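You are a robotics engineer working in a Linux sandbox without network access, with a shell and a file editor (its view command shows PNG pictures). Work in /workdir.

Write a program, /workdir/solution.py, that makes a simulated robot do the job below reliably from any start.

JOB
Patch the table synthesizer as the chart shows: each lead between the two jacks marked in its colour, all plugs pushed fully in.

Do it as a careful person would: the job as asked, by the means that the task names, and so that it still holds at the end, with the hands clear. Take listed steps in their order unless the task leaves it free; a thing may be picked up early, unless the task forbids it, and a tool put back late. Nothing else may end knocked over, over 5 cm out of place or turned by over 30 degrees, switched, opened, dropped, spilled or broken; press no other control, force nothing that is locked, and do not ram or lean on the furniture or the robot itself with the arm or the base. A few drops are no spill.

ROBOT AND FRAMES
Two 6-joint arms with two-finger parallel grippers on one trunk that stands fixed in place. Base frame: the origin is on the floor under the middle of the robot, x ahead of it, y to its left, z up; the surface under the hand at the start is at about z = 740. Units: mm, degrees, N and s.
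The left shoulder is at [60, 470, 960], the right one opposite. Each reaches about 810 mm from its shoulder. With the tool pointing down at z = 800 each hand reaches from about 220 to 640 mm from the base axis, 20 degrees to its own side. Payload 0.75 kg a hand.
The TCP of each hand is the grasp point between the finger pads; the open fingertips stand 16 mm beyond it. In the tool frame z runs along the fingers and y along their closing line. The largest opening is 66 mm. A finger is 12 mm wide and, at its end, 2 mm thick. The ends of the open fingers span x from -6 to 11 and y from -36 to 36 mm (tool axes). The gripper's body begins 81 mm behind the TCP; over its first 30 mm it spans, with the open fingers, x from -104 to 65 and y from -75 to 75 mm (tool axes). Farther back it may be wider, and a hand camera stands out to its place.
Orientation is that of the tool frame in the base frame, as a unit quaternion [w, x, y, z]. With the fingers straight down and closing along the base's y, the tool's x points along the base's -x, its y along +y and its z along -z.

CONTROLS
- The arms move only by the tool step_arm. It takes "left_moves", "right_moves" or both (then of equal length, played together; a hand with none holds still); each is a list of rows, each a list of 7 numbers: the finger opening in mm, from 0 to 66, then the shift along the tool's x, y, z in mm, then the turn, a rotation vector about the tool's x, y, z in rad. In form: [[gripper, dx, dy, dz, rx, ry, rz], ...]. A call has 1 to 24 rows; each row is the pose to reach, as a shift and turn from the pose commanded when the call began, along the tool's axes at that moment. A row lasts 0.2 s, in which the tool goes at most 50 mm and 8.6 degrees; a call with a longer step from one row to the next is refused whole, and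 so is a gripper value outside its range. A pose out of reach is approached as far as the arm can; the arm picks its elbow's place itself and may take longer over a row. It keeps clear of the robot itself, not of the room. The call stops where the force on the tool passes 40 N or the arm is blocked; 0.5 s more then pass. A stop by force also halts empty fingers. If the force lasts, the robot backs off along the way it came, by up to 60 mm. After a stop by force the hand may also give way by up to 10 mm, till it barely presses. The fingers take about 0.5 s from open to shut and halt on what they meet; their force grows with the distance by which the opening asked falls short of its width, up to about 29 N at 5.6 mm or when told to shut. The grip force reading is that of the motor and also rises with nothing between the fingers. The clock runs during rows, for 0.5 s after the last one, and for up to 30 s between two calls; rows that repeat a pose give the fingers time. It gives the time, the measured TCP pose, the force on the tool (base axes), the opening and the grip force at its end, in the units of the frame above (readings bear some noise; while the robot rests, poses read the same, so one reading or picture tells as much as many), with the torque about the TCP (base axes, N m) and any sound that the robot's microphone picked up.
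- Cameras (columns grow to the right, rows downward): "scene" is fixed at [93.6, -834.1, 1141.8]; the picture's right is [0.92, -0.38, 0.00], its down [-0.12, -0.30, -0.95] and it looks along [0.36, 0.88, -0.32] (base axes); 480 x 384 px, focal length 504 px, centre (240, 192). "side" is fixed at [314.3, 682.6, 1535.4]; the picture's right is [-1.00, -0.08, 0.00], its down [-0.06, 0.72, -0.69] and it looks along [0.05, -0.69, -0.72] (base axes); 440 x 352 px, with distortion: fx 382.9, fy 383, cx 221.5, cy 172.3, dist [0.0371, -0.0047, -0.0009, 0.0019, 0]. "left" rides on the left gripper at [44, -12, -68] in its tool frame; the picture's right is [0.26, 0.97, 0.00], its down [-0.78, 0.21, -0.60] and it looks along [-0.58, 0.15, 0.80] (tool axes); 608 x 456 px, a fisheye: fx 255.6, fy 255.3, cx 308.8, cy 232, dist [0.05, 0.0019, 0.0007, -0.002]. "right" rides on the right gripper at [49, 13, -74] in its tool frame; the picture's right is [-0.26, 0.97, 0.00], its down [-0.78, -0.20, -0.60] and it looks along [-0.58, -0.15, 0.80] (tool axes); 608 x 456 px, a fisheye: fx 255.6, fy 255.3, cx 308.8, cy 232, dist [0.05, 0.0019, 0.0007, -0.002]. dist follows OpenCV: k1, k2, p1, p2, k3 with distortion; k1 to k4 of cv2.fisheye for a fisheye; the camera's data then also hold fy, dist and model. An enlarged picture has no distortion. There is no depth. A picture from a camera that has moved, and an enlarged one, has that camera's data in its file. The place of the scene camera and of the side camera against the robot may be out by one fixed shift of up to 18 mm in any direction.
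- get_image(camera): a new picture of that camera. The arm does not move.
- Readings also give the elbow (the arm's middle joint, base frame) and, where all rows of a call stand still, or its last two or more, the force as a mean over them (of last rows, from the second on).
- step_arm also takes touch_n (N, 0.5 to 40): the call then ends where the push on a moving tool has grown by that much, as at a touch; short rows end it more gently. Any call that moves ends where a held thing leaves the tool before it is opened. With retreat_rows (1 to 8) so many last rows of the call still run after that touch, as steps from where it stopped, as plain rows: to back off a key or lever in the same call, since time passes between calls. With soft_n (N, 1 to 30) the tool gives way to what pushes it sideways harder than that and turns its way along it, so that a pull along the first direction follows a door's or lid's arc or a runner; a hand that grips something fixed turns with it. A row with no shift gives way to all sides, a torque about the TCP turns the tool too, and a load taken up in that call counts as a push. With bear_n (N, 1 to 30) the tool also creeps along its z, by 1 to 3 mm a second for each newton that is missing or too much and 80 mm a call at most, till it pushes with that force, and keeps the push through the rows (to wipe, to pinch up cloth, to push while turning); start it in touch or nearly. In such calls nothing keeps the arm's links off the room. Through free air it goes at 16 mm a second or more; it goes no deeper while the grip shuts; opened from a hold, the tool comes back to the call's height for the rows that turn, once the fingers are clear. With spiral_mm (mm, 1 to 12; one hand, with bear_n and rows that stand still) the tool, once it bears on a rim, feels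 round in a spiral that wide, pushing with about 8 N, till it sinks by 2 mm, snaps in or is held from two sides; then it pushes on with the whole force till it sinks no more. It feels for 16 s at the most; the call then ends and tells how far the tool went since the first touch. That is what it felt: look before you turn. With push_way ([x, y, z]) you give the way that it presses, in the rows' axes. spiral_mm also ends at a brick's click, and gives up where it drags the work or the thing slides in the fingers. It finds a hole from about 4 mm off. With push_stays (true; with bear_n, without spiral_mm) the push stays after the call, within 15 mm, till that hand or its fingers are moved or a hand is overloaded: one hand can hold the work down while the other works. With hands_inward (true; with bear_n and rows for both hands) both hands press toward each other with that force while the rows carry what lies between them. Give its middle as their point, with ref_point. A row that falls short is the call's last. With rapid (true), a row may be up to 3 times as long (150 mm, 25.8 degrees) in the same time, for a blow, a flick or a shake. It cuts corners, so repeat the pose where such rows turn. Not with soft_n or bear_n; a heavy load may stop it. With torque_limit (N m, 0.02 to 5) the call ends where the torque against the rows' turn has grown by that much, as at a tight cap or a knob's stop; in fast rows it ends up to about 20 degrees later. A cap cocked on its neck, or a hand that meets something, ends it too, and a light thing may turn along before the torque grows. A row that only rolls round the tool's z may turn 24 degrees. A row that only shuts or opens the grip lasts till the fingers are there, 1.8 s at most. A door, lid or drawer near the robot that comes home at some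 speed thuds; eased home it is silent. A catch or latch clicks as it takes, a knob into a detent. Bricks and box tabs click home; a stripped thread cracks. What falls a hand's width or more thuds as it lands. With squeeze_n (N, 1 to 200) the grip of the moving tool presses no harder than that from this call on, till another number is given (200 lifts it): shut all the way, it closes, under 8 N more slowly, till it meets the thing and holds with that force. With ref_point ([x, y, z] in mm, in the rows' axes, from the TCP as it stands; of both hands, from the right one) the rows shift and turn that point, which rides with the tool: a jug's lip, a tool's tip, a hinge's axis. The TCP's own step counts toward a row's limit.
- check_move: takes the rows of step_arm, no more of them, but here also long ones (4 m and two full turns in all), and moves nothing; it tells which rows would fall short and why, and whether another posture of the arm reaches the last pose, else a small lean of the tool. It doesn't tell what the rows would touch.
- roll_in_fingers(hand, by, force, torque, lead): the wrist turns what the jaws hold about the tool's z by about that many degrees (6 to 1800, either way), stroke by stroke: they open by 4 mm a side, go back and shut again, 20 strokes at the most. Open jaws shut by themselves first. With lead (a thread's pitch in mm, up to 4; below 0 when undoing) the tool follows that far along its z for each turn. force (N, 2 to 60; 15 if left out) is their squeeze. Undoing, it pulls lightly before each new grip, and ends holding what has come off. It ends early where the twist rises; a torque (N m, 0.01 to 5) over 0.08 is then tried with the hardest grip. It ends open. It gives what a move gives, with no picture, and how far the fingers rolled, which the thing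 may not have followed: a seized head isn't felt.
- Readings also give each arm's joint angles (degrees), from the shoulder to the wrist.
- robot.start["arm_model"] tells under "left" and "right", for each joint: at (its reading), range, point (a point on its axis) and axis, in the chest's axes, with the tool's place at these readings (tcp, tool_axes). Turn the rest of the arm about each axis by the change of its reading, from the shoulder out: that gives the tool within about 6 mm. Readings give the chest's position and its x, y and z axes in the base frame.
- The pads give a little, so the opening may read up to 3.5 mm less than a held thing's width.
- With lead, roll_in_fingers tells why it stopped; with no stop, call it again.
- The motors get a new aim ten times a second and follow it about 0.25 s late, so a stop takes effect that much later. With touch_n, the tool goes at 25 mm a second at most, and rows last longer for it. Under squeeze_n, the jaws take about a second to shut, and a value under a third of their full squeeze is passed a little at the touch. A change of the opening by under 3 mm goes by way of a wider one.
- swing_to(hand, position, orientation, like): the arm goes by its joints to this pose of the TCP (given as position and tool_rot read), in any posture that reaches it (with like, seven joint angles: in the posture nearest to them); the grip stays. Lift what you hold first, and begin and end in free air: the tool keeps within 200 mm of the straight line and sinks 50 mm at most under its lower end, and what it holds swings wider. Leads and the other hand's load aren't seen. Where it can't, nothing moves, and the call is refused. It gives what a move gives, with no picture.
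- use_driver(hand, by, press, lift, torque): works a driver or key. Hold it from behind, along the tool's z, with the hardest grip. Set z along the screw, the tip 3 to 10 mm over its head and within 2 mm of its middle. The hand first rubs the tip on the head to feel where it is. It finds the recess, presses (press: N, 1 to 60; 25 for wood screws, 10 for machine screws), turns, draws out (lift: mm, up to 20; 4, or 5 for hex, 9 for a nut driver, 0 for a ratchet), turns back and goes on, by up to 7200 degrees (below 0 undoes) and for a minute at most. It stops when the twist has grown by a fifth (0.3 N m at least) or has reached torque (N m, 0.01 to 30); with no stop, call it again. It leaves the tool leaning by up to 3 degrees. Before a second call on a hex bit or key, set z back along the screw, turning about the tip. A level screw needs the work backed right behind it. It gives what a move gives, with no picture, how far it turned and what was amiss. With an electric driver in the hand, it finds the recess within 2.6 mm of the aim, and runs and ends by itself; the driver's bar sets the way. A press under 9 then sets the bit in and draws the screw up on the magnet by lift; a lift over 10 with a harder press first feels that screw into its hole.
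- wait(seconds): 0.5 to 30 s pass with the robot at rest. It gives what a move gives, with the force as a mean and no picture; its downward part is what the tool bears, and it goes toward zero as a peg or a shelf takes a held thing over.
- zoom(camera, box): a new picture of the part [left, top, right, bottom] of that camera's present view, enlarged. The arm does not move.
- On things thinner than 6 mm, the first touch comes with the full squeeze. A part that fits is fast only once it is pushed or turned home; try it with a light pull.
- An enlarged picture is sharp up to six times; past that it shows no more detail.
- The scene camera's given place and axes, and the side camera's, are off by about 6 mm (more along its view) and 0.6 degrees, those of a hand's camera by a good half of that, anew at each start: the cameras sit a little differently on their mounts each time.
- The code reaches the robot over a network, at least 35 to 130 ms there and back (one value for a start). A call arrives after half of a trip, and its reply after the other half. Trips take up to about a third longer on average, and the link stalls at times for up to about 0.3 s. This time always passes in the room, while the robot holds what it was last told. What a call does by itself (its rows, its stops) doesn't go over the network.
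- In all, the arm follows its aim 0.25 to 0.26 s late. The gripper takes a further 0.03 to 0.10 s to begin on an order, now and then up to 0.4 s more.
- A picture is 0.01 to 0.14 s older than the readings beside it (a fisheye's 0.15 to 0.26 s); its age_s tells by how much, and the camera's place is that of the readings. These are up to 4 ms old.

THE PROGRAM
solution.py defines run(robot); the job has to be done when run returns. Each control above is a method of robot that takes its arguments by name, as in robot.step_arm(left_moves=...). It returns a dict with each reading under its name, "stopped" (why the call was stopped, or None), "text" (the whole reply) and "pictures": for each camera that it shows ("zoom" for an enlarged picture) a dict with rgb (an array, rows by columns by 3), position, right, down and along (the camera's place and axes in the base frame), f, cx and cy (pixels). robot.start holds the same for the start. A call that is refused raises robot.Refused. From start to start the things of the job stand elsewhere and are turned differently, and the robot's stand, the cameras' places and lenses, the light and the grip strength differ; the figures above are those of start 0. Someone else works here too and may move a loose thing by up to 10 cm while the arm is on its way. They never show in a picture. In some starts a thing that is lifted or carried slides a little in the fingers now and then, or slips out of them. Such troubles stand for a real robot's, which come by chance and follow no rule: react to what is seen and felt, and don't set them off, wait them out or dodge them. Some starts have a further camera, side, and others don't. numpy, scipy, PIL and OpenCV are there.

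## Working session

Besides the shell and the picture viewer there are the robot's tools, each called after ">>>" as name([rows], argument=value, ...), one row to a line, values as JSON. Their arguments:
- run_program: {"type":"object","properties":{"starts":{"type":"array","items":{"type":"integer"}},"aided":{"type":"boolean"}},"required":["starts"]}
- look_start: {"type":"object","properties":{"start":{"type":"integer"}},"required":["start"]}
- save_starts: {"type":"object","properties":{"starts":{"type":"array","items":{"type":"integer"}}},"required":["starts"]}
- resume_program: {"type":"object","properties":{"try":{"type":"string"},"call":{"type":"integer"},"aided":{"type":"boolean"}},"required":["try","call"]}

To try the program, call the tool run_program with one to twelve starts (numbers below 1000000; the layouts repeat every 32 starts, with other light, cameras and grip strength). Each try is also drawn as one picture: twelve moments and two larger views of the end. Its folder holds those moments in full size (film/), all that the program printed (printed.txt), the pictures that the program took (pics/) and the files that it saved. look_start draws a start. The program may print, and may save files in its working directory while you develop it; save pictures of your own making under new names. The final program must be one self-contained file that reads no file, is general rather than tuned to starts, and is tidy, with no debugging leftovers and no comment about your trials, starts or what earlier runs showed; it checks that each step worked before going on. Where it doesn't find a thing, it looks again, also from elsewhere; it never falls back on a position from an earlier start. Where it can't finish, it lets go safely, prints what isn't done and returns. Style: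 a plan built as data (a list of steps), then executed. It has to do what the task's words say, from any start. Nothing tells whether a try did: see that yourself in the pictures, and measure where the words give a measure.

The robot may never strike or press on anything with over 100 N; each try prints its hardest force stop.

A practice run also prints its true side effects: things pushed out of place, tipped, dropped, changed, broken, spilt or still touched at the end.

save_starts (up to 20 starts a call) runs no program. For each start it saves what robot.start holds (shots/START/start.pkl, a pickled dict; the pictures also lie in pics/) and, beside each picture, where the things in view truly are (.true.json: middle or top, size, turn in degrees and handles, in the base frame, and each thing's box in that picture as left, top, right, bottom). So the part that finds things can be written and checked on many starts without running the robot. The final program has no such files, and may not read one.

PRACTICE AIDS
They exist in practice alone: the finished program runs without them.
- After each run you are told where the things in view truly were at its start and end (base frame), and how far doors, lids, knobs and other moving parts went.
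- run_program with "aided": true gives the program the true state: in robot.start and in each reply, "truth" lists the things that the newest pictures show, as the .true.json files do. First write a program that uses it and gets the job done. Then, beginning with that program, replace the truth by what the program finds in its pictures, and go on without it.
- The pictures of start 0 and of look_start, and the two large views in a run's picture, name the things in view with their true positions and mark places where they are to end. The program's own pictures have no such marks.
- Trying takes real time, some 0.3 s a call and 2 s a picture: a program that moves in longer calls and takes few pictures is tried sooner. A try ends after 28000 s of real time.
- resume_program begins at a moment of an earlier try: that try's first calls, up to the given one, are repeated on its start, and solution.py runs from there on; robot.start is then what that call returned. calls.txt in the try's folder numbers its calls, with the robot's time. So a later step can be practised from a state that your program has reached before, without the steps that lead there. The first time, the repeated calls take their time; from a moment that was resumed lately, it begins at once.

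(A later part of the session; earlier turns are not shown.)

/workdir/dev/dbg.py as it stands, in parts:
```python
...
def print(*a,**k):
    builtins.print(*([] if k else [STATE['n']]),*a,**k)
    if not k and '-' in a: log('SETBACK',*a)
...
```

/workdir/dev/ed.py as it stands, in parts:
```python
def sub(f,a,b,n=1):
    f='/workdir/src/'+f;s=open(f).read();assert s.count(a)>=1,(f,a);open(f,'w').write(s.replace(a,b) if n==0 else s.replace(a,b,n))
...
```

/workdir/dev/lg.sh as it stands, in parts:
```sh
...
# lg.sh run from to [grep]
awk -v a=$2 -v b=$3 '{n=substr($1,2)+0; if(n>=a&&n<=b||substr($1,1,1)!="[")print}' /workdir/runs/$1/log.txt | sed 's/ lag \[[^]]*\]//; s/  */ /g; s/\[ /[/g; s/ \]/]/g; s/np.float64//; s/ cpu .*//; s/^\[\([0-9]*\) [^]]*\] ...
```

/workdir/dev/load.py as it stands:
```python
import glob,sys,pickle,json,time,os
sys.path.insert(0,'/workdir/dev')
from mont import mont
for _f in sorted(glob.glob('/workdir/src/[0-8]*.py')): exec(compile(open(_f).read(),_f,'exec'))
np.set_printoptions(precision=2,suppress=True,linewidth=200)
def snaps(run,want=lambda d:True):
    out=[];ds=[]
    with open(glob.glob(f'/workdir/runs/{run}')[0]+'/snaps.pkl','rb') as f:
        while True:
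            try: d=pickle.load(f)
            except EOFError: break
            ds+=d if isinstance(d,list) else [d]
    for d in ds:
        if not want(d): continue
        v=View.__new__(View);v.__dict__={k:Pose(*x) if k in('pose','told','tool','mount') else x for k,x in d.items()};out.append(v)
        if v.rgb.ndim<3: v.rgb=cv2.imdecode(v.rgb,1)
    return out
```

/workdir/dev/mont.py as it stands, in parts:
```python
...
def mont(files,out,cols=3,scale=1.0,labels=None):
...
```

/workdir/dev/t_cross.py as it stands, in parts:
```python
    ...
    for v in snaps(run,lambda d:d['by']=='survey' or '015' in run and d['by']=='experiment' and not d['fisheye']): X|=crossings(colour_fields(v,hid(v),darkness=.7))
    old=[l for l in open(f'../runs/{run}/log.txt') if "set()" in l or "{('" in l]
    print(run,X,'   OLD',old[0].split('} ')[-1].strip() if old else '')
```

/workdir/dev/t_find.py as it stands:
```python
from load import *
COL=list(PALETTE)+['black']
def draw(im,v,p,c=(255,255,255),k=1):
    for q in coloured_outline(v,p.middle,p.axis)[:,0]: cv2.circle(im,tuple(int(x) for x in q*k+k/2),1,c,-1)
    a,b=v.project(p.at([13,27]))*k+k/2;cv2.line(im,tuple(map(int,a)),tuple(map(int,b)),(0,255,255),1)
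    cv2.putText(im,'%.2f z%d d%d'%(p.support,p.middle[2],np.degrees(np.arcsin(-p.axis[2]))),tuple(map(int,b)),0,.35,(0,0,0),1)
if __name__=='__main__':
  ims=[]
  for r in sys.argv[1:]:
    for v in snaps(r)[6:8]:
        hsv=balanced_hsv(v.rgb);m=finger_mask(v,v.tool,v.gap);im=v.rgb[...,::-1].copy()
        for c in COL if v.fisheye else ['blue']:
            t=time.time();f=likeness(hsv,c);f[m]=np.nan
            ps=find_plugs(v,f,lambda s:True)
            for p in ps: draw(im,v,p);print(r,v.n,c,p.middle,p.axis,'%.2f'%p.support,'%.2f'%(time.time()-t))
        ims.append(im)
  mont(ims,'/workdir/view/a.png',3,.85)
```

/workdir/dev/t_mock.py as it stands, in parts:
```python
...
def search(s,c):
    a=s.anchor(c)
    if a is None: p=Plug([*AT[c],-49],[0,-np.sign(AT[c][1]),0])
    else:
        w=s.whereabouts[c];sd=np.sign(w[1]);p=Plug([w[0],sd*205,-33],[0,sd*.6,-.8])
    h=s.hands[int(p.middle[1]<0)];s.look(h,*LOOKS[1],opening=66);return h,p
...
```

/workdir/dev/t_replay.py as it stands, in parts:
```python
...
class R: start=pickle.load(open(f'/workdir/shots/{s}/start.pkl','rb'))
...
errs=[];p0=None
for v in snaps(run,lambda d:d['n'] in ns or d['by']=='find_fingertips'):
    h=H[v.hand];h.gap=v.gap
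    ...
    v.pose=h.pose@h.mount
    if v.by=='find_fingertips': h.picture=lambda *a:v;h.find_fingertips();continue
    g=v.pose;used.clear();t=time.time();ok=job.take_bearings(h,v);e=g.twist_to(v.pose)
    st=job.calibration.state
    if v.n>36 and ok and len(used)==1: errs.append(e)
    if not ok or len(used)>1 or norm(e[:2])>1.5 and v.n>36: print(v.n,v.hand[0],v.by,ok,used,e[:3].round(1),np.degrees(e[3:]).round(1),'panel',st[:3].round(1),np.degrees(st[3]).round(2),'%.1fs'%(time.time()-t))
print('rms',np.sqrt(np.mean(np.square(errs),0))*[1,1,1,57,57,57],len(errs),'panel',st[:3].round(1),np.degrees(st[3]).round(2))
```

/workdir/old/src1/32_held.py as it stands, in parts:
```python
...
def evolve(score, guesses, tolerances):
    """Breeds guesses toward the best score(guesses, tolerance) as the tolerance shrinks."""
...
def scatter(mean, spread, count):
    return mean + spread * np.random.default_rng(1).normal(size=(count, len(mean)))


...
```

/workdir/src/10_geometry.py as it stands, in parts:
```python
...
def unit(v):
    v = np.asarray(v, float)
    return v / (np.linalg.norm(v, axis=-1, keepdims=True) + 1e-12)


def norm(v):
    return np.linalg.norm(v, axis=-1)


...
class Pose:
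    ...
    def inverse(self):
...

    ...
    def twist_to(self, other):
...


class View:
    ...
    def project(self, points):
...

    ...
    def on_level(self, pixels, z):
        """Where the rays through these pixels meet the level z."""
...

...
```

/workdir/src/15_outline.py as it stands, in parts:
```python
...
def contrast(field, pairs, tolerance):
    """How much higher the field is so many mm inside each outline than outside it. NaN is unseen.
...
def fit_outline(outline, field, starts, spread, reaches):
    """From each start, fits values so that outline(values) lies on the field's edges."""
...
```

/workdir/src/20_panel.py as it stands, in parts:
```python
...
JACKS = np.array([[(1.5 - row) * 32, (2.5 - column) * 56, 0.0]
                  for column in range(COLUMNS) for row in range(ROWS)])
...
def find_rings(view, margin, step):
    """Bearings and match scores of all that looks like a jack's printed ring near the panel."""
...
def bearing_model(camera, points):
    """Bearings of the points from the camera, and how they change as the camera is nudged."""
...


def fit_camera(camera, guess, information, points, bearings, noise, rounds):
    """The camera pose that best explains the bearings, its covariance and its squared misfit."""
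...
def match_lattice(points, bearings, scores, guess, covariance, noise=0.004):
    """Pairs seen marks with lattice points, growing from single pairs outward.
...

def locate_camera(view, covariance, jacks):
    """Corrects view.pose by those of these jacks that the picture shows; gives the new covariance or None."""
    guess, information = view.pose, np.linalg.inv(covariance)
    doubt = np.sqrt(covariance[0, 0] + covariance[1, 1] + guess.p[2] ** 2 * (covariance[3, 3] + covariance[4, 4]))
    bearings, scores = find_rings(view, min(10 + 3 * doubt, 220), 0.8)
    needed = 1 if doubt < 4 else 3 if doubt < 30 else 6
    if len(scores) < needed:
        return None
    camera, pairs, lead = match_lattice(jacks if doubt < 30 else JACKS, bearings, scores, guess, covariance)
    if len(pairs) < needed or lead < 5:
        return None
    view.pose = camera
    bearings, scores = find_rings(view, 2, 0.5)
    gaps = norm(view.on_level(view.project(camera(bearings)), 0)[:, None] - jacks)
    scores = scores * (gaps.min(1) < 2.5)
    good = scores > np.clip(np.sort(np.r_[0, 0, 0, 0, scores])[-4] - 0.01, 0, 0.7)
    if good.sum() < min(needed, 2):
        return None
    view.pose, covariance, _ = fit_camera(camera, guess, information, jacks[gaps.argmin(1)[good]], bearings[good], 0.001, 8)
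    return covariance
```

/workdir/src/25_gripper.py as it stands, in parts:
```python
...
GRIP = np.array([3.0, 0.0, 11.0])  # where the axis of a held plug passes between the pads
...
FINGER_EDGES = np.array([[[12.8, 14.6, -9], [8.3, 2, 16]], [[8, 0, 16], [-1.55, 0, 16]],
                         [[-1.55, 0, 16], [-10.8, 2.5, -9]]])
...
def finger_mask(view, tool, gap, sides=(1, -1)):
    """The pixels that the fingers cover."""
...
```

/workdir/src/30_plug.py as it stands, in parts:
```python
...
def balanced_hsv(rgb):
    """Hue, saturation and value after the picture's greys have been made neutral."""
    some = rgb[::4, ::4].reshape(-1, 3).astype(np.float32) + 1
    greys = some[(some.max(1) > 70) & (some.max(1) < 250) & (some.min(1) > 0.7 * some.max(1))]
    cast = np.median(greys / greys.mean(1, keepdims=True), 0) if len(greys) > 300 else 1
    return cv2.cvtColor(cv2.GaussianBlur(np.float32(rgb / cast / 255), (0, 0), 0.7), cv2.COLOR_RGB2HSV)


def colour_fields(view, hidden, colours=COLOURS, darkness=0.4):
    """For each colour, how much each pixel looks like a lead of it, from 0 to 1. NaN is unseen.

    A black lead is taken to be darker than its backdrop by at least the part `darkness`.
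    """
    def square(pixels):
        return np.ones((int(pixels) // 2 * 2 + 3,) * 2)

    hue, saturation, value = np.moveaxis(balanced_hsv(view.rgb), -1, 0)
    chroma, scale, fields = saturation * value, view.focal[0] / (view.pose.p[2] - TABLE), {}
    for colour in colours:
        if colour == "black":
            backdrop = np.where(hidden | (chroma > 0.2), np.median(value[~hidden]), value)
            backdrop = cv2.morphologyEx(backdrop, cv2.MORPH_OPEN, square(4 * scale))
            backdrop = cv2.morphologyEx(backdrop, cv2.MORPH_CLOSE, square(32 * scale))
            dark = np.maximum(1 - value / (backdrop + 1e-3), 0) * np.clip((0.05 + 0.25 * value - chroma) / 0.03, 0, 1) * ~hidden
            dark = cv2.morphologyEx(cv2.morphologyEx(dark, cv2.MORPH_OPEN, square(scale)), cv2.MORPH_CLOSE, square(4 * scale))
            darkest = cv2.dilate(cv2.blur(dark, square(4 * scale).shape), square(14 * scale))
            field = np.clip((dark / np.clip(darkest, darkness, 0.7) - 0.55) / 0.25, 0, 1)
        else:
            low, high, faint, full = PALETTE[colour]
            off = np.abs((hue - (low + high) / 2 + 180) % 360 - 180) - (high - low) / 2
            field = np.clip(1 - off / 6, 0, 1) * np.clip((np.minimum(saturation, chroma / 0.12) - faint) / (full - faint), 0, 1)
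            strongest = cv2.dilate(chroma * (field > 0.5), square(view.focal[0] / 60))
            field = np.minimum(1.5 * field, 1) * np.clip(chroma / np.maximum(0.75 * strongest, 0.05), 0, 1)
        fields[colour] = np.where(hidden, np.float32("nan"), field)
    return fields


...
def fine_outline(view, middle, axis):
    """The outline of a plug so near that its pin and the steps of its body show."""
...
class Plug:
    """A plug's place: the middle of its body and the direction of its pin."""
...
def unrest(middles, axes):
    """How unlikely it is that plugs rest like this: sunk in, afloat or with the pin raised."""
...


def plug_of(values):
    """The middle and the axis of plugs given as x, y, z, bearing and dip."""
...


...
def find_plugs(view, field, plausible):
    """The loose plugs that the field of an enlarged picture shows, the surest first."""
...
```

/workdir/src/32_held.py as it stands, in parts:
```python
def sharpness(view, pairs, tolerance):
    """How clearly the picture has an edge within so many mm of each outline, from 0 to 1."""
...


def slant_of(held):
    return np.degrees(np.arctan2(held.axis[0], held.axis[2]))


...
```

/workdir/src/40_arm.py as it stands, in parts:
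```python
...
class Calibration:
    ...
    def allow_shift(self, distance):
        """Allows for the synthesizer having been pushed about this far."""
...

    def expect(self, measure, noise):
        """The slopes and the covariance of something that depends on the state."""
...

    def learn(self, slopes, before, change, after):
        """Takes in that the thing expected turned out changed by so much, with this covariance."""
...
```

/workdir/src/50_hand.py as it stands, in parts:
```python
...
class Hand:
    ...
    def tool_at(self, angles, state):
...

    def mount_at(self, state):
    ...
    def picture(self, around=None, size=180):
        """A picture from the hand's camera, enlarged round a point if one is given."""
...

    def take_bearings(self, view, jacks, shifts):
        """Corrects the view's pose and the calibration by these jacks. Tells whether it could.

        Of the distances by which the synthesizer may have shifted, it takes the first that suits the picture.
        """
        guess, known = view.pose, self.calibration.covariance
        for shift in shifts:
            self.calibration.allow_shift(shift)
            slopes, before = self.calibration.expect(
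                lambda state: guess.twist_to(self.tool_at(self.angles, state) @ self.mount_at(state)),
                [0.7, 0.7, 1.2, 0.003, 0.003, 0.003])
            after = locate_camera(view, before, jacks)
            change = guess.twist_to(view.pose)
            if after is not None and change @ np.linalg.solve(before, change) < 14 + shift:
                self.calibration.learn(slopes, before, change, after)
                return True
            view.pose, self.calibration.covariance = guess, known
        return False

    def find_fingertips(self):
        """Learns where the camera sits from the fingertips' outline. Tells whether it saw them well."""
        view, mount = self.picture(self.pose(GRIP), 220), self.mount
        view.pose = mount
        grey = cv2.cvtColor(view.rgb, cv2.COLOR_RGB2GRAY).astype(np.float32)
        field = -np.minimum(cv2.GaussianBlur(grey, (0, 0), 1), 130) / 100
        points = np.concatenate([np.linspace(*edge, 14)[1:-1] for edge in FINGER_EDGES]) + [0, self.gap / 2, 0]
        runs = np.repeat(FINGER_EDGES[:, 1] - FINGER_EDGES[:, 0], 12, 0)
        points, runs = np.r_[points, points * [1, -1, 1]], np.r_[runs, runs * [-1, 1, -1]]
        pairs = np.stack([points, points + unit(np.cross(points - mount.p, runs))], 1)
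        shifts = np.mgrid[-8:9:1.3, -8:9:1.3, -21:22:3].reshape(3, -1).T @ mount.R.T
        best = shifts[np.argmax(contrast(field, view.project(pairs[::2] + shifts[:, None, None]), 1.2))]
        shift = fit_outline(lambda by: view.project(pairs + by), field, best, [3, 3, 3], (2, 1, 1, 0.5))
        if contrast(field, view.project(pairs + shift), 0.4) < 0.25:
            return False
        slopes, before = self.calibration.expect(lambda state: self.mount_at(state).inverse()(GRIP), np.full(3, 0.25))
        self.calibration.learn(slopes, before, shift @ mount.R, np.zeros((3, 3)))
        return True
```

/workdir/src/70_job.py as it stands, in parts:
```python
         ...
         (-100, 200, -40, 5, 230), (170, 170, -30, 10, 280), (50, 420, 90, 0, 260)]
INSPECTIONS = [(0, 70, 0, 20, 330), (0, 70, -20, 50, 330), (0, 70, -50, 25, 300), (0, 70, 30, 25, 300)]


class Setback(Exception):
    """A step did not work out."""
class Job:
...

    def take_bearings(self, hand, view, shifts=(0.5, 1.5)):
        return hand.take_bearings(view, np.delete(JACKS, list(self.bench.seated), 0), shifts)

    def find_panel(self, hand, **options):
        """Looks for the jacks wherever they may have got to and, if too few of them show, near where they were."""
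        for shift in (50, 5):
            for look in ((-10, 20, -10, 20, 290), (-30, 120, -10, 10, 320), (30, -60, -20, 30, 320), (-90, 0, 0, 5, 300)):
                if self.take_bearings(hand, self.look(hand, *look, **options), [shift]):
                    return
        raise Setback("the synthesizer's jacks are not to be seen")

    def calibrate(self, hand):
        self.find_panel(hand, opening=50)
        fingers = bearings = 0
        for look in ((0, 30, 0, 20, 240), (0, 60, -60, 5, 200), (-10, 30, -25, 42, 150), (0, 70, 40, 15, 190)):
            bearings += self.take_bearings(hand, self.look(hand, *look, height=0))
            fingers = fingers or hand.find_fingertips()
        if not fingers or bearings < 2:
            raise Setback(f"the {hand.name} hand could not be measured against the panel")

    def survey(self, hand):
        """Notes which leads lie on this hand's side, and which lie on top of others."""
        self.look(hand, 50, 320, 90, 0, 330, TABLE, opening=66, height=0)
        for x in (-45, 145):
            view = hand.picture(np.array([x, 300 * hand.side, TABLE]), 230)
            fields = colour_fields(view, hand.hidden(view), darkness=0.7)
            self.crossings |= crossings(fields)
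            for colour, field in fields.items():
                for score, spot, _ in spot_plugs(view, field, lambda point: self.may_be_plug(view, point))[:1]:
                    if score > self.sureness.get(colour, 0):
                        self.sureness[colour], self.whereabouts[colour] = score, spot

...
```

View /workdir/view/a.png

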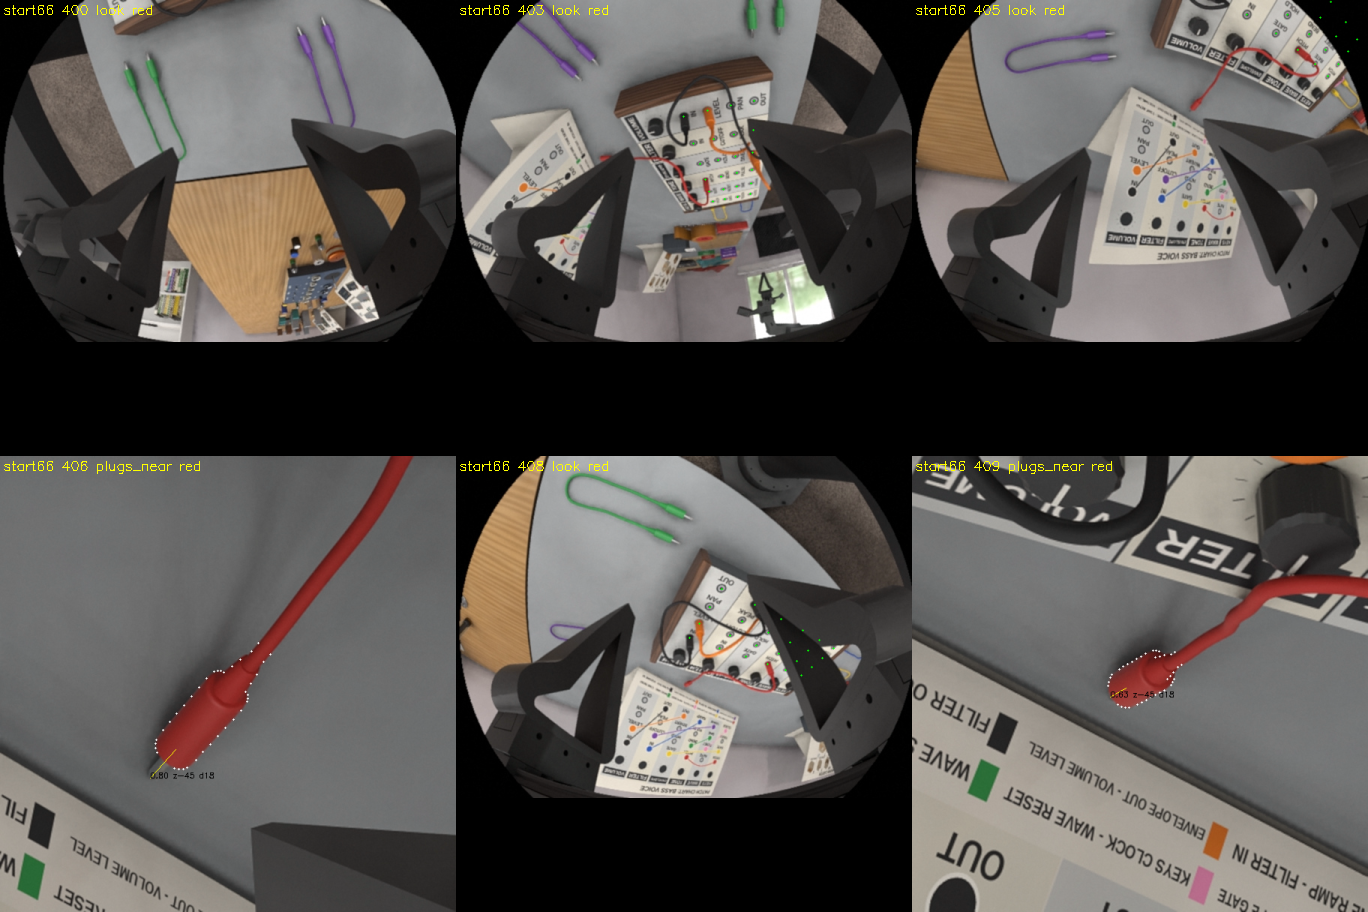

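```bash
cd /workdir; rm -rf old/src5; cp -r src old/src5; cd dev; cat ed.py; python3 - <<'EOF'
from ed import *
import re
s=open('../src/20_panel.py').read()
i=s.index('def locate_camera')
s=s[:i]+'''def identify_jacks(view, covariance, jacks):
    """The camera's rough pose, those of these jacks that it sees, and their bearings; None where that is unclear."""
    view = copy.copy(view)
    doubt = np.sqrt(covariance[0, 0] + covariance[1, 1] + view.pose.p[2] ** 2 * (covariance[3, 3] + covariance[4, 4]))
    bearings, scores = find_rings(view, min(10 + 3 * doubt, 220), 0.8)
    needed = 1 if doubt < 4 else 3 if doubt < 30 else 6
    if len(scores) < needed:
        return None
    view.pose, pairs, lead = match_lattice(jacks if doubt < 30 else JACKS, bearings, scores, view.pose, covariance)
    if len(pairs) < needed or lead < 5:
        return None
    bearings, scores = find_rings(view, 2, 0.5)
    spots = view.on_level(view.project(view.pose(bearings)), 0)[:, None]
    strays = np.sum((scores > 0.75) & (norm(spots - JACKS).min(1) > 4))
    scores = scores * (norm(spots - jacks).min(1) < 2.5)
    good = scores > np.clip(np.sort(np.r_[0, 0, 0, 0, scores])[-4] - 0.01, 0, 0.7)
    if good.sum() < max(min(needed, 2), strays):
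        return None
    return view.pose, jacks[norm(spots - jacks).argmin(1)[good]], bearings[good]


'''
open('../src/20_panel.py','w').write(s)
s=open('../src/50_hand.py').read()
i=s.index('    def take_bearings')
s=s[:i]+'''    def take_bearings(self, view, jacks, shifts):
        """Corrects the view's pose and the calibration by these jacks. Tells whether it could.

        Of the distances by which the synthesizer may have shifted, it takes the least that suits the picture.
        """
        def expectation(shift):
            self.calibration.covariance = known
            self.calibration.allow_shift(shift)
            return self.calibration.expect(lambda state: guess.twist_to(self.tool_at(self.angles, state) @ self.mount_at(state)),
                                           [0.7, 0.7, 1.2, 0.003, 0.003, 0.003])

        guess, known = view.pose, self.calibration.covariance
        seen = identify_jacks(view, expectation(max(shifts))[1], jacks)
        for shift in shifts if seen else ():
            (rough, points, bearings), (slopes, before) = seen, expectation(shift)
            pose, after, _ = fit_camera(rough, guess, np.linalg.inv(before), points, bearings, 0.001, 8)
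            change, misfits = guess.twist_to(pose), norm(bearings - bearing_model(pose, points)[0])
            if np.quantile(misfits, 0.3, method="lower") < 0.003 and change @ np.linalg.solve(before, change) < 14 + shift:
                self.calibration.learn(slopes, before, change, after)
                view.pose = pose
                return True
        self.calibration.covariance = known
        return False

    def sight_fingertips(self):
        """How clearly the fingertips' outline shows, and where the point between them lies in the camera's axes."""
        view, mount = self.picture(self.pose(GRIP), 220), self.mount
        view.pose = mount
        grey = cv2.GaussianBlur(cv2.cvtColor(view.rgb, cv2.COLOR_RGB2GRAY).astype(np.float32), (0, 0), 1)
        field = -np.minimum(grey / (0.7 * np.percentile(grey, 90)), 1)
        points = np.concatenate([np.linspace(*edge, 14)[1:-1] for edge in FINGER_EDGES]) + [0, self.gap / 2, 0]
        runs = np.repeat(FINGER_EDGES[:, 1] - FINGER_EDGES[:, 0], 12, 0)
        points, runs = np.r_[points, points * [1, -1, 1]], np.r_[runs, runs * [-1, 1, -1]]
        pairs = np.stack([points, points + unit(np.cross(points - mount.p, runs))], 1)
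        shifts = np.mgrid[-8:9:1.3, -8:9:1.3, -21:22:3].reshape(3, -1).T @ mount.R.T
        best = shifts[np.argmax(contrast(field, view.project(pairs[::2] + shifts[:, None, None]), 1.2))]
        shift = fit_outline(lambda by: view.project(pairs + by), field, best, [3, 3, 3], (2, 1, 1, 0.5))
        return contrast(field, view.project(pairs + shift), 0.4), mount.inverse()(GRIP + shift)

    def learn_mount(self, grip):
        """Takes in where the camera sees the point between the fingertips."""
        slopes, before = self.calibration.expect(lambda state: self.mount_at(state).inverse()(GRIP), np.full(3, 0.25))
        self.calibration.learn(slopes, before, grip - self.mount.inverse()(GRIP), np.zeros((3, 3)))


'''
open('../src/50_hand.py','w').write(s)
s=open('../src/70_job.py').read()
a=s.index('    def find_panel');b=s.index('    def survey')
s=s[:a]+'''    def find_panel(self, hand, **options):
        """Looks for the jacks wherever they may have got to and, if too few of them show, near where they were."""
        for shifts in (SHIFTS, SHIFTS[:3]):
            for look in OVERVIEWS:
                if self.take_bearings(hand, self.look(hand, *look, **options), shifts):
                    return
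        raise Setback("the synthesizer's jacks are not to be seen")

    def calibrate(self, hand):
        """Measures the arm's errors against the panel, and the camera's place against the fingertips."""
        self.find_panel(hand, opening=50)
        sightings = [hand.sight_fingertips() for look in POSTURES if self.take_bearings(hand, self.look(hand, *look, height=0))]
        clarity, grip = max(sightings, key=lambda sighting: sighting[0], default=(0, None))
        if len(sightings) < 3 or clarity < 0.35:
            raise Setback(f"the {hand.name} hand could not be measured against the panel")
        hand.learn_mount(grip)

'''+s[b:]
s=s.replace('''INSPECTIONS = [''','''OVERVIEWS = [(-10, 20, -10, 20, 290), (-30, 120, -10, 10, 320), (30, -60, -20, 30, 320), (-90, 0, 0, 5, 300)]
POSTURES = [(-80, 30, 0, 20, 210), (0, 60, -60, 5, 200), (-10, 30, -25, 42, 150), (0, 70, 40, 15, 190)]
INSPECTIONS = [''')
s=s.replace('''(0, 70, 30, 25, 300)]
''','''(0, 70, 30, 25, 300)]
SHIFTS = (0.5, 1.5, 5, 15, 50)  # how far the synthesizer may have been pushed, the likeliest first
''')
s=s.replace('shifts=(0.5, 1.5)','shifts=SHIFTS[:2]')
open('../src/70_job.py','w').write(s)
s=open('t_replay.py').read()
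s=s.replace("if v.by=='find_fingertips': h.picture=lambda *a:v;h.find_fingertips();continue","if 'fingertips' in v.by:\n        h.picture=lambda *a:v;c,g=h.sight_fingertips();print('tips',c,g)\n        if c>.35:h.learn_mount(g)\n        continue").replace("d['by']=='find_fingertips'","'fingertips' in d['by']").replace("len(used)==1","len(used)==2").replace("len(used)>1","len(used)>2")
open('t_replay.py','w').write(s)
EOF
python3 -c "import numpy; print(numpy.__version__)"; for r in 018_start56 018_start45 018_start38 018_start66 016_start29; do echo $r; python3 t_replay.py $r; done
```

```text
def sub(f,a,b,n=1):
    f='/workdir/src/'+f;s=open(f).read();assert s.count(a)>=1,(f,a);open(f,'w').write(s.replace(a,b) if n==0 else s.replace(a,b,n))
def between(f,a,b,new):
    f='/workdir/src/'+f;s=open(f).read();i=s.index(a);j=s.index(b,i) if b else len(s);open(f,'w').write(s[:i]+new+s[j:])
2.3.5
018_start56
tips 0.5802426 [  1.77 -12.16  97.21]
tips 0.43090513 [ -1.8  -10.17  94.88]
111 l check_bearings True [1.5, 0.5] [-0.8 -1.9  0.8] [ 0.1 -0.1  0.2] panel [384.1 -23.3 795.1] 0.13 0.0s
187 r look True [1.5, 0.5] [-0.4  1.5 -0.3] [-0.1  0.1  0.1] panel [384.  -24.  794.7] 0.15 0.0s
252 r look False [1.5] [0. 0. 0.] [0. 0. 0.] panel [383.5 -23.1 794.5] 0.22 0.0s
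270 r look False [1.5] [0. 0. 0.] [0. 0. 0.] panel [383.4 -23.1 794.5] 0.24 0.0s
557 r look False [1.5] [0. 0. 0.] [0. 0. 0.] panel [383.  -23.6 794.4] 0.21 0.0s
678 r enter False [1.5] [0. 0. 0.] [0. 0. 0.] panel [384.2 -23.5 794.6] 0.09 0.0s
rms [0.41 0.59 0.51 0.08 0.06 0.11] 67 panel [384.  -22.9 794.8] 0.26
018_start45
tips 0.508055 [ 1.53 -9.79 94.04]
tips 0.48914188 [ -1.49  -9.26 102.15]
rms [0.32 0.45 0.65 0.08 0.05 0.08] 63 panel [444.5  58.  796.7] -0.15
018_start38
tips 0.43494073 [  2.73 -12.16  90.51]
tips 0.43754733 [  0.24 -12.11  97.83]
169 l look False [1.5, 0.5, 1.5] [0. 0. 0.] [0. 0. 0.] panel [501.1   6.4 795.6] 3.54 0.0s
202 l look False [1.5, 0.5, 1.5] [0. 0. 0.] [0. 0. 0.] panel [501.3   6.5 795.3] 3.51 0.0s
215 l check_bearings True [1.5, 0.5] [ 1.8 -1.3  3.2] [-0.3 -0.3 -0. ] panel [501.    6.6 794.9] 3.54 0.0s
217 l enter False [1.5] [0. 0. 0.] [0. 0. 0.] panel [501.    6.6 794.9] 3.54 0.0s
255 l check_bearings False [1.5] [0. 0. 0.] [0. 0. 0.] panel [501.    6.6 794.9] 3.54 0.0s
264 l check_bearings False [1.5, 0.5, 1.5] [0. 0. 0.] [0. 0. 0.] panel [501.    6.6 794.9] 3.54 0.0s
266 l enter False [1.5] [0. 0. 0.] [0. 0. 0.] panel [501.    6.6 794.9] 3.54 0.0s
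287 l check_bearings False [1.5] [0. 0. 0.] [0. 0. 0.] panel [501.    6.6 794.9] 3.54 0.0s
299 l check_bearings False [1.5, 0.5, 1.5] [0. 0. 0.] [0. 0. 0.] panel [501.    6.6 794.9] 3.54 0.0s
323 l check_bearings False [1.5] [0. 0. 0.] [0. 0. 0.] panel [500.5   7.1 795. ] 3.57 0.0s
332 l check_bearings False [1.5, 0.5, 1.5] [0. 0. 0.] [0. 0. 0.] panel [500.5   7.1 795. ] 3.57 0.0s
334 l enter False [1.5, 0.5, 1.5] [0. 0. 0.] [0. 0. 0.] panel [500.5   7.1 795. ] 3.57 0.0s
357 r check_bearings False [1.5, 0.5, 1.5] [0. 0. 0.] [0. 0. 0.] panel [500.5   7.1 795. ] 3.57 0.0s
365 r check_bearings False [1.5, 0.5, 1.5] [0. 0. 0.] [0. 0. 0.] panel [500.5   7.1 795. ] 3.57 0.0s
400 r check_bearings False [1.5, 0.5, 1.5] [0. 0. 0.] [0. 0. 0.] panel [500.5   7.1 795. ] 3.57 0.0s
412 r check_bearings False [1.5, 0.5, 1.5] [0. 0. 0.] [0. 0. 0.] panel [500.5   7.1 795. ] 3.57 0.0s
414 r enter False [1.5, 0.5, 1.5] [0. 0. 0.] [0. 0. 0.] panel [500.5   7.1 795. ] 3.57 0.0s
437 r check_bearings False [1.5, 0.5, 1.5] [0. 0. 0.] [0. 0. 0.] panel [500.5   7.1 795. ] 3.57 0.0s
446 r check_bearings False [1.5, 0.5, 1.5] [0. 0. 0.] [0. 0. 0.] panel [500.5   7.1 795. ] 3.57 0.0s
448 r enter False [1.5, 0.5, 1.5] [0. 0. 0.] [0. 0. 0.] panel [500.5   7.1 795. ] 3.57 0.0s
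470 l check_bearings False [1.5] [0. 0. 0.] [0. 0. 0.] panel [500.5   7.1 795. ] 3.57 0.0s
482 l check_bearings False [1.5, 0.5, 1.5] [0. 0. 0.] [0. 0. 0.] panel [500.5   7.1 795. ] 3.57 0.0s
484 l enter False [1.5, 0.5, 1.5] [0. 0. 0.] [0. 0. 0.] panel [500.5   7.1 795. ] 3.57 0.0s
506 l check_bearings False [1.5, 0.5, 1.5] [0. 0. 0.] [0. 0. 0.] panel [500.5   7.1 795. ] 3.57 0.0s
508 l enter False [1.5, 0.5, 1.5] [0. 0. 0.] [0. 0. 0.] panel [500.5   7.1 795. ] 3.57 0.0s
518 l enter False [1.5, 0.5, 1.5] [0. 0. 0.] [0. 0. 0.] panel [500.5   7.1 795. ] 3.57 0.0s
528 l enter False [1.5, 0.5, 1.5] [0. 0. 0.] [0. 0. 0.] panel [500.5   7.1 795. ] 3.57 0.0s
538 l enter False [1.5, 0.5, 1.5] [0. 0. 0.] [0. 0. 0.] panel [500.5   7.1 795. ] 3.57 0.0s
548 l enter False [1.5, 0.5, 1.5] [0. 0. 0.] [0. 0. 0.] panel [500.5   7.1 795. ] 3.57 0.0s
584 r look False [1.5] [0. 0. 0.] [0. 0. 0.] panel [500.5   7.1 795. ] 3.57 0.0s
607 r look False [1.5, 0.5, 1.5] [0. 0. 0.] [0. 0. 0.] panel [500.5   7.1 795. ] 3.57 0.0s
619 r check_bearings False [1.5] [0. 0. 0.] [0. 0. 0.] panel [500.5   7.1 795. ] 3.57 0.0s
621 r enter False [1.5] [0. 0. 0.] [0. 0. 0.] panel [500.5   7.1 795. ] 3.57 0.0s
631 r enter False [1.5] [0. 0. 0.] [0. 0. 0.] panel [500.5   7.1 795. ] 3.57 0.0s
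641 r enter False [1.5] [0. 0. 0.] [0. 0. 0.] panel [500.5   7.1 795. ] 3.57 0.0s
654 r look False [1.5] [0. 0. 0.] [0. 0. 0.] panel [500.5   7.1 795. ] 3.57 0.0s
666 r check_bearings False [1.5] [0. 0. 0.] [0. 0. 0.] panel [500.5   7.1 795. ] 3.57 0.0s
668 r look False [1.5, 0.5, 1.5] [0. 0. 0.] [0. 0. 0.] panel [500.5   7.1 795. ] 3.57 0.0s
681 r check_bearings False [1.5, 0.5, 1.5] [0. 0. 0.] [0. 0. 0.] panel [500.5   7.1 795. ] 3.57 0.0s
683 r enter False [1.5, 0.5, 1.5] [0. 0. 0.] [0. 0. 0.] panel [500.5   7.1 795. ] 3.57 0.0s
708 r check_bearings False [1.5, 0.5, 1.5] [0. 0. 0.] [0. 0. 0.] panel [500.5   7.1 795. ] 3.57 0.0s
710 r enter False [1.5, 0.5, 1.5] [0. 0. 0.] [0. 0. 0.] panel [500.5   7.1 795. ] 3.57 0.0s
720 r enter False [1.5, 0.5, 1.5] [0. 0. 0.] [0. 0. 0.] panel [500.5   7.1 795. ] 3.57 0.0s
735 r look False [1.5, 0.5, 1.5] [0. 0. 0.] [0. 0. 0.] panel [500.5   7.1 795. ] 3.57 0.0s
738 r check_bearings False [1.5, 0.5, 1.5] [0. 0. 0.] [0. 0. 0.] panel [500.5   7.1 795. ] 3.57 0.0s
802 l check_bearings False [1.5, 0.5, 1.5] [0. 0. 0.] [0. 0. 0.] panel [500.5   7.1 795. ] 3.57 0.0s
813 l check_bearings False [1.5] [0. 0. 0.] [0. 0. 0.] panel [500.5   7.1 795. ] 3.57 0.0s
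815 l enter False [1.5] [0. 0. 0.] [0. 0. 0.] panel [500.5   7.1 795. ] 3.57 0.0s
828 r check_bearings False [1.5] [0. 0. 0.] [0. 0. 0.] panel [500.5   7.1 795. ] 3.57 0.0s
856 r look False [1.5] [0. 0. 0.] [0. 0. 0.] panel [500.5   7.1 795. ] 3.57 0.0s
862 r look False [1.5] [0. 0. 0.] [0. 0. 0.] panel [500.5   7.1 795. ] 3.57 0.0s
rms [0.74 0.55 1.05 0.14 0.12 0.09] 14 panel [500.5   7.1 795. ] 3.57
018_start66
tips 0.29493272 [  1.96 -20.19 105.16]
tips 0.42232397 [  0.06 -14.49  97.37]
482 r check_bearings False [1.5] [0. 0. 0.] [0. 0. 0.] panel [446.8   2.9 794.9] 5.04 0.0s
484 r look False [1.5] [0. 0. 0.] [0. 0. 0.] panel [446.8   2.9 794.9] 5.04 0.0s
487 r enter False [1.5] [0. 0. 0.] [0. 0. 0.] panel [446.8   2.9 794.9] 5.04 0.0s
499 r look False [1.5] [0. 0. 0.] [0. 0. 0.] panel [446.8   2.9 794.9] 5.04 0.0s
500 r heights_of_plugs False [1.5] [0. 0. 0.] [0. 0. 0.] panel [446.8   2.9 794.9] 5.04 0.0s
503 l look False [1.5] [0. 0. 0.] [0. 0. 0.] panel [446.8   2.9 794.9] 5.04 0.0s
504 l heights_of_plugs False [1.5] [0. 0. 0.] [0. 0. 0.] panel [446.8   2.9 794.9] 5.04 0.0s
514 r look False [1.5] [0. 0. 0.] [0. 0. 0.] panel [446.8   2.9 794.9] 5.04 0.0s
525 r check_bearings False [1.5] [0. 0. 0.] [0. 0. 0.] panel [446.8   2.9 794.9] 5.04 0.0s
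533 r check_bearings False [1.5] [0. 0. 0.] [0. 0. 0.] panel [446.8   2.9 794.9] 5.04 0.0s
535 r enter False [1.5] [0. 0. 0.] [0. 0. 0.] panel [446.8   2.9 794.9] 5.04 0.0s
575 l check_bearings False [1.5] [0. 0. 0.] [0. 0. 0.] panel [446.8   2.9 794.9] 5.04 0.0s
604 l check_bearings False [1.5] [0. 0. 0.] [0. 0. 0.] panel [446.8   2.9 794.9] 5.04 0.0s
641 l check_bearings False [1.5] [0. 0. 0.] [0. 0. 0.] panel [446.8   2.9 794.9] 5.04 0.0s
643 l enter False [1.5] [0. 0. 0.] [0. 0. 0.] panel [446.8   2.9 794.9] 5.04 0.0s
666 l check_bearings False [1.5] [0. 0. 0.] [0. 0. 0.] panel [446.8   2.9 794.9] 5.04 0.0s
695 r check_bearings False [1.5] [0. 0. 0.] [0. 0. 0.] panel [446.8   2.9 794.9] 5.04 0.0s
707 r check_bearings False [1.5] [0. 0. 0.] [0. 0. 0.] panel [446.8   2.9 794.9] 5.04 0.0s
709 r enter False [1.5] [0. 0. 0.] [0. 0. 0.] panel [446.8   2.9 794.9] 5.04 0.0s
732 r check_bearings False [1.5] [0. 0. 0.] [0. 0. 0.] panel [446.8   2.9 794.9] 5.04 0.0s
741 r check_bearings False [1.5] [0. 0. 0.] [0. 0. 0.] panel [446.8   2.9 794.9] 5.04 0.0s
743 r enter False [1.5] [0. 0. 0.] [0. 0. 0.] panel [446.8   2.9 794.9] 5.04 0.0s
755 r look False [1.5] [0. 0. 0.] [0. 0. 0.] panel [446.8   2.9 794.9] 5.04 0.0s
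767 r check_bearings False [1.5] [0. 0. 0.] [0. 0. 0.] panel [446.8   2.9 794.9] 5.04 0.0s
779 r check_bearings False [1.5] [0. 0. 0.] [0. 0. 0.] panel [446.8   2.9 794.9] 5.04 0.0s
781 r enter False [1.5] [0. 0. 0.] [0. 0. 0.] panel [446.8   2.9 794.9] 5.04 0.0s
791 r enter False [1.5] [0. 0. 0.] [0. 0. 0.] panel [446.8   2.9 794.9] 5.04 0.0s
816 r check_bearings False [1.5] [0. 0. 0.] [0. 0. 0.] panel [446.8   2.9 794.9] 5.04 0.0s
825 r check_bearings False [1.5] [0. 0. 0.] [0. 0. 0.] panel [446.8   2.9 794.9] 5.04 0.0s
827 r enter False [1.5] [0. 0. 0.] [0. 0. 0.] panel [446.8   2.9 794.9] 5.04 0.0s
rms [0.37 0.36 0.29 0.06 0.08 0.07] 31 panel [446.8   2.9 794.9] 5.04
016_start29
tips 0.43351278 [ -0.98 -14.09  96.61]
tips 0.47168624 [ -2.74 -11.68  95.11]
94 r check_bearings True [1.5, 0.5] [1.2 1.2 4.5] [ 0.1 -0.2 -0.1] panel [469.7 -82.6 797.7] 5.07 0.0s
386 r check_bearings True [1.5, 0.5] [ 1.3 -1.   0.2] [-0.1 -0.1 -0.1] panel [469.8 -81.3 797.4] 5.07 0.0s
644 r check_bearings False [1.5] [0. 0. 0.] [0. 0. 0.] panel [470.4 -81.4 797.8] 5.15 0.0s
rms [0.52 0.43 0.81 0.07 0.05 0.09] 62 panel [469.8 -81.1 797.5] 5.03
```

```bash
cd /workdir/dev; python3 - <<'EOF'
from ed import *
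sub('30_plug.py','''    return cv2.cvtColor(cv2.GaussianBlur(np.float32(rgb / cast / 255), (0, 0), 0.7), cv2.COLOR_RGB2HSV)''',
'''    cast = 1 + (cast - 1) * np.clip((250.0 - rgb.max(2, keepdims=True)) / 40, 0, 1)  # glare has no cast
    return cv2.cvtColor(cv2.GaussianBlur(np.float32(rgb / cast / 255), (0, 0), 0.7), cv2.COLOR_RGB2HSV)''')
sub('30_plug.py','''np.maximum(0.75 * strongest, 0.05), 0, 1)
''','''np.maximum(0.75 * strongest, 0.05), 0, 1)
            sheen = (value > 0.88) & (off < 20) & (saturation > 0.03)
            field = np.where(sheen, cv2.morphologyEx(field, cv2.MORPH_CLOSE, square(9 * scale)), field)
''')
sub('32_held.py','''def slant_of(held):''','''def plug_by_edges(view, guesses):
    """The loose plug, near one of these, that suits the picture's edges best. Shadows and sheen don't mislead it."""
    def score(values, tolerance):
        return sharpness(view, fine_outline(view, *plug_of(values)), tolerance) - unrest(*plug_of(values))

    means = [[*plug.middle, np.arctan2(plug.axis[1], plug.axis[0]), -np.arcsin(plug.axis[2])] for plug in guesses]
    starts = np.concatenate([scatter(mean, np.array([3, 3, 5, 0.15, 0.3]), 2000) for mean in means])
    values, support = evolve(score, starts, np.geomspace(1.2, 0.15, 13), 600)
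    return Plug(*plug_of(values), support)


def slant_of(held):''')
EOF
cat > t_edge.py <<'EOF'
from load import *
from t_find import draw
import re
ims=[];labs=[];col=sys.argv[1]
for run in sys.argv[2:]:
    log=open(f'../runs/{run}/log.txt').read();pri={}
    last=None
    for l in log.split('\n'):
        m=re.search(r'^\[(\d+).*<< plugs_near .*'+col+r'\] ->',l)
        if m and last is not None: pri[int(m[1])]=last
        if '>> search' in l: last=None
        m=re.search(r'(?:>> pick \[., |<< plugs_near .*-> \[)Plug\(\[(.*?)\] \[(.*?)\]',l)
        if m and (last is not None or 'pick' in l): last=Plug(*[np.array(x.split(),float) for x in m.groups()])
    for v in snaps(run,lambda d:d['n'] in pri):
        hid=finger_mask(v,v.tool,v.gap);f=colour_fields(v,hid,[col])[col];p0=pri[v.n]
        near=[p for p in find_plugs(v,f,lambda s:True) if norm(p.middle-p0.middle)<25][:1]
        t=time.time();p=plug_by_edges(v,[p0]+near)
        print(run,v.n,'prior',p0.middle.round(1),p0.axis,'field',[(q.middle.round(1),q.axis,round(q.support,2)) for q in near].__repr__().replace('array','').replace('np.float64',''),'edge',p.middle.round(1),p.axis,round(p.support,2),'%.1fs'%(time.time()-t))
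        im=np.ascontiguousarray(v.rgb[...,::-1]);im=np.uint8(255*(im/255)**.6)
        for q in fine_outline(v,p.middle,p.axis)[:,0]: cv2.circle(im,tuple(int(round(x)) for x in q),2,(0,255,0),-1)
        ims.append(im);labs.append(f'{run[4:]} {v.n} {p.support:.2f}')
mont(ims[:25],'/workdir/view/a.png',5,.55,labs)
EOF
python3 t_edge.py black 018_start45 018_start56 018_start38 018_start66 016_start29 016_start14 | sed 's/  */ /g'
```

```text
018_start45 541 prior [ 54.6 239.5 -48. ] [-0.19 -0.97 -0.12] field [(([ 55.4, 242.3, -52.5]), ([-0.22, -0.98, -0.01]), (0.59))] edge [ 55.4 242. -51.2] [-0.22 -0.98 -0.04] 0.54 0.3s
018_start45 602 prior [ 34.1 -234. -42. ] [-0.78 -0.41 -0.47] field [(([ 34.5, -232.4, -48.6]), ([-0.65, -0.55, -0.52]), (0.49))] edge [ 35.2 -232.5 -50.2] [-0.83 -0.55 -0.03] 0.46 0.2s
018_start45 604 prior [ 34.4 -232.4 -48.3] [-0.64 -0.55 -0.53] field [(([ 29.8, -235. , -43.7]), ([-0.83, -0.53, 0.16]), (0.4))] edge [ 35.8 -232.3 -51.5] [-0.83 -0.55 -0.05] 0.48 0.2s
018_start45 612 prior [ 34. -233.6 -43.4] [-0.8 -0.43 -0.41] field [(([ 34. , -232.3, -48.9]), ([-0.69, -0.56, -0.46]), (0.48))] edge [ 34.8 -232.3 -50.8] [-0.83 -0.55 -0.04] 0.45 0.2s
018_start45 616 prior [ 33.7 -232.2 -48.1] [-0.68 -0.56 -0.48] field [(([ 35.2, -232.1, -50.4]), ([-0.83, -0.55, -0.08]), (0.47))] edge [ 35.7 -232. -50.8] [-0.83 -0.55 -0.07] 0.46 0.3s
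018_start56 750 prior [114.3 266.8 -47.9] [-0.38 -0.92 0.12] field [] edge [115.2 265.8 -52.6] [-0.36 -0.93 -0.04] 0.56 0.2s
018_start56 759 prior [112.7 265.1 -40.6] [-0.21 -0.83 -0.52] field [(([115.2, 265.2, -50.7]), ([-0.35, -0.94, 0.04]), (0.6))] edge [114.9 265.4 -51.4] [-0.36 -0.93 -0.02] 0.57 0.2s
018_start56 814 prior [-55.8 84.1 25.9] [-0.31 0.06 -0.95] field [] edge [-63.7 78.8 20.4] [ 0.57 0. -0.82] 0.48 0.2s
018_start38 794 prior [ 90.9 257.5 -48. ] [ 0.49 -0.86 -0.12] field [(([ 90.9, 257.8, -51.1]), ([ 0.48, -0.88, -0.02]), (0.89))] edge [ 90.9 258. -51.5] [ 0.49 -0.87 -0.02] 0.46 0.3s
018_start38 868 prior [ -18.7 -138.3 26.9] [ 0.08 -0.08 -0.99] field [] edge [ -20.2 -148. 25.7] [-0.37 -0.02 -0.93] 0.34 0.2s
018_start66 201 prior [107.8 248.8 -46.1] [ 0.23 -0.93 -0.28] field [(([106.9, 248.8, -49.7]), ([ 0.18, -0.98, 0.01]), (0.67))] edge [106.7 249.1 -50.3] [ 0.18 -0.98 -0.04] 0.45 0.2s
018_start66 265 prior [ 100.7 -252. -48.4] [-0.45 -0.89 0.08] field [(([ 102.9, -250.8, -51.6]), ([-0.43, -0.9 , -0.03]), (0.85))] edge [ 103.1 -250.6 -51.9] [-0.44 -0.9 -0.01] 0.52 0.3s
016_start29 335 prior [ 87.3 230.6 -49.3] [-0.02 -1. -0.02] field [(([ 88.4, 229.8, -51.4]), ([-0.01, -1. , -0.01]), (0.95))] edge [ 88.4 230. -51.5] [-0.01 -1. 0.01] 0.51 0.2s
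016_start29 406 prior [ 49.5 -279.7 -47.5] [-0.61 -0.77 -0.16] field [(([ 49.5, -281.2, -48.4]), ([-0.63, -0.78, -0.02]), (0.6))] edge [ 49.8 -281. -49.1] [-0.63 -0.77 -0.03] 0.5 0.3s
016_start14 229 prior [ 86. 267.5 -48.6] [-0.11 -0.99 -0.07] field [(([ 86. , 267.2, -51. ]), ([-0.12, -0.99, -0.01]), (0.87))] edge [ 85.9 267.3 -51.1] [-0.13 -0.99 -0.02] 0.51 0.3s
016_start14 300 prior [ 40.4 -293. -47.7] [-0.61 -0.78 -0.14] field [(([ 40.6, -292.3, -50. ]), ([-0.63, -0.78, -0.03]), (0.75))] edge [ 40.7 -292.2 -50.4] [-0.62 -0.78 -0.05] 0.51 0.3s
```

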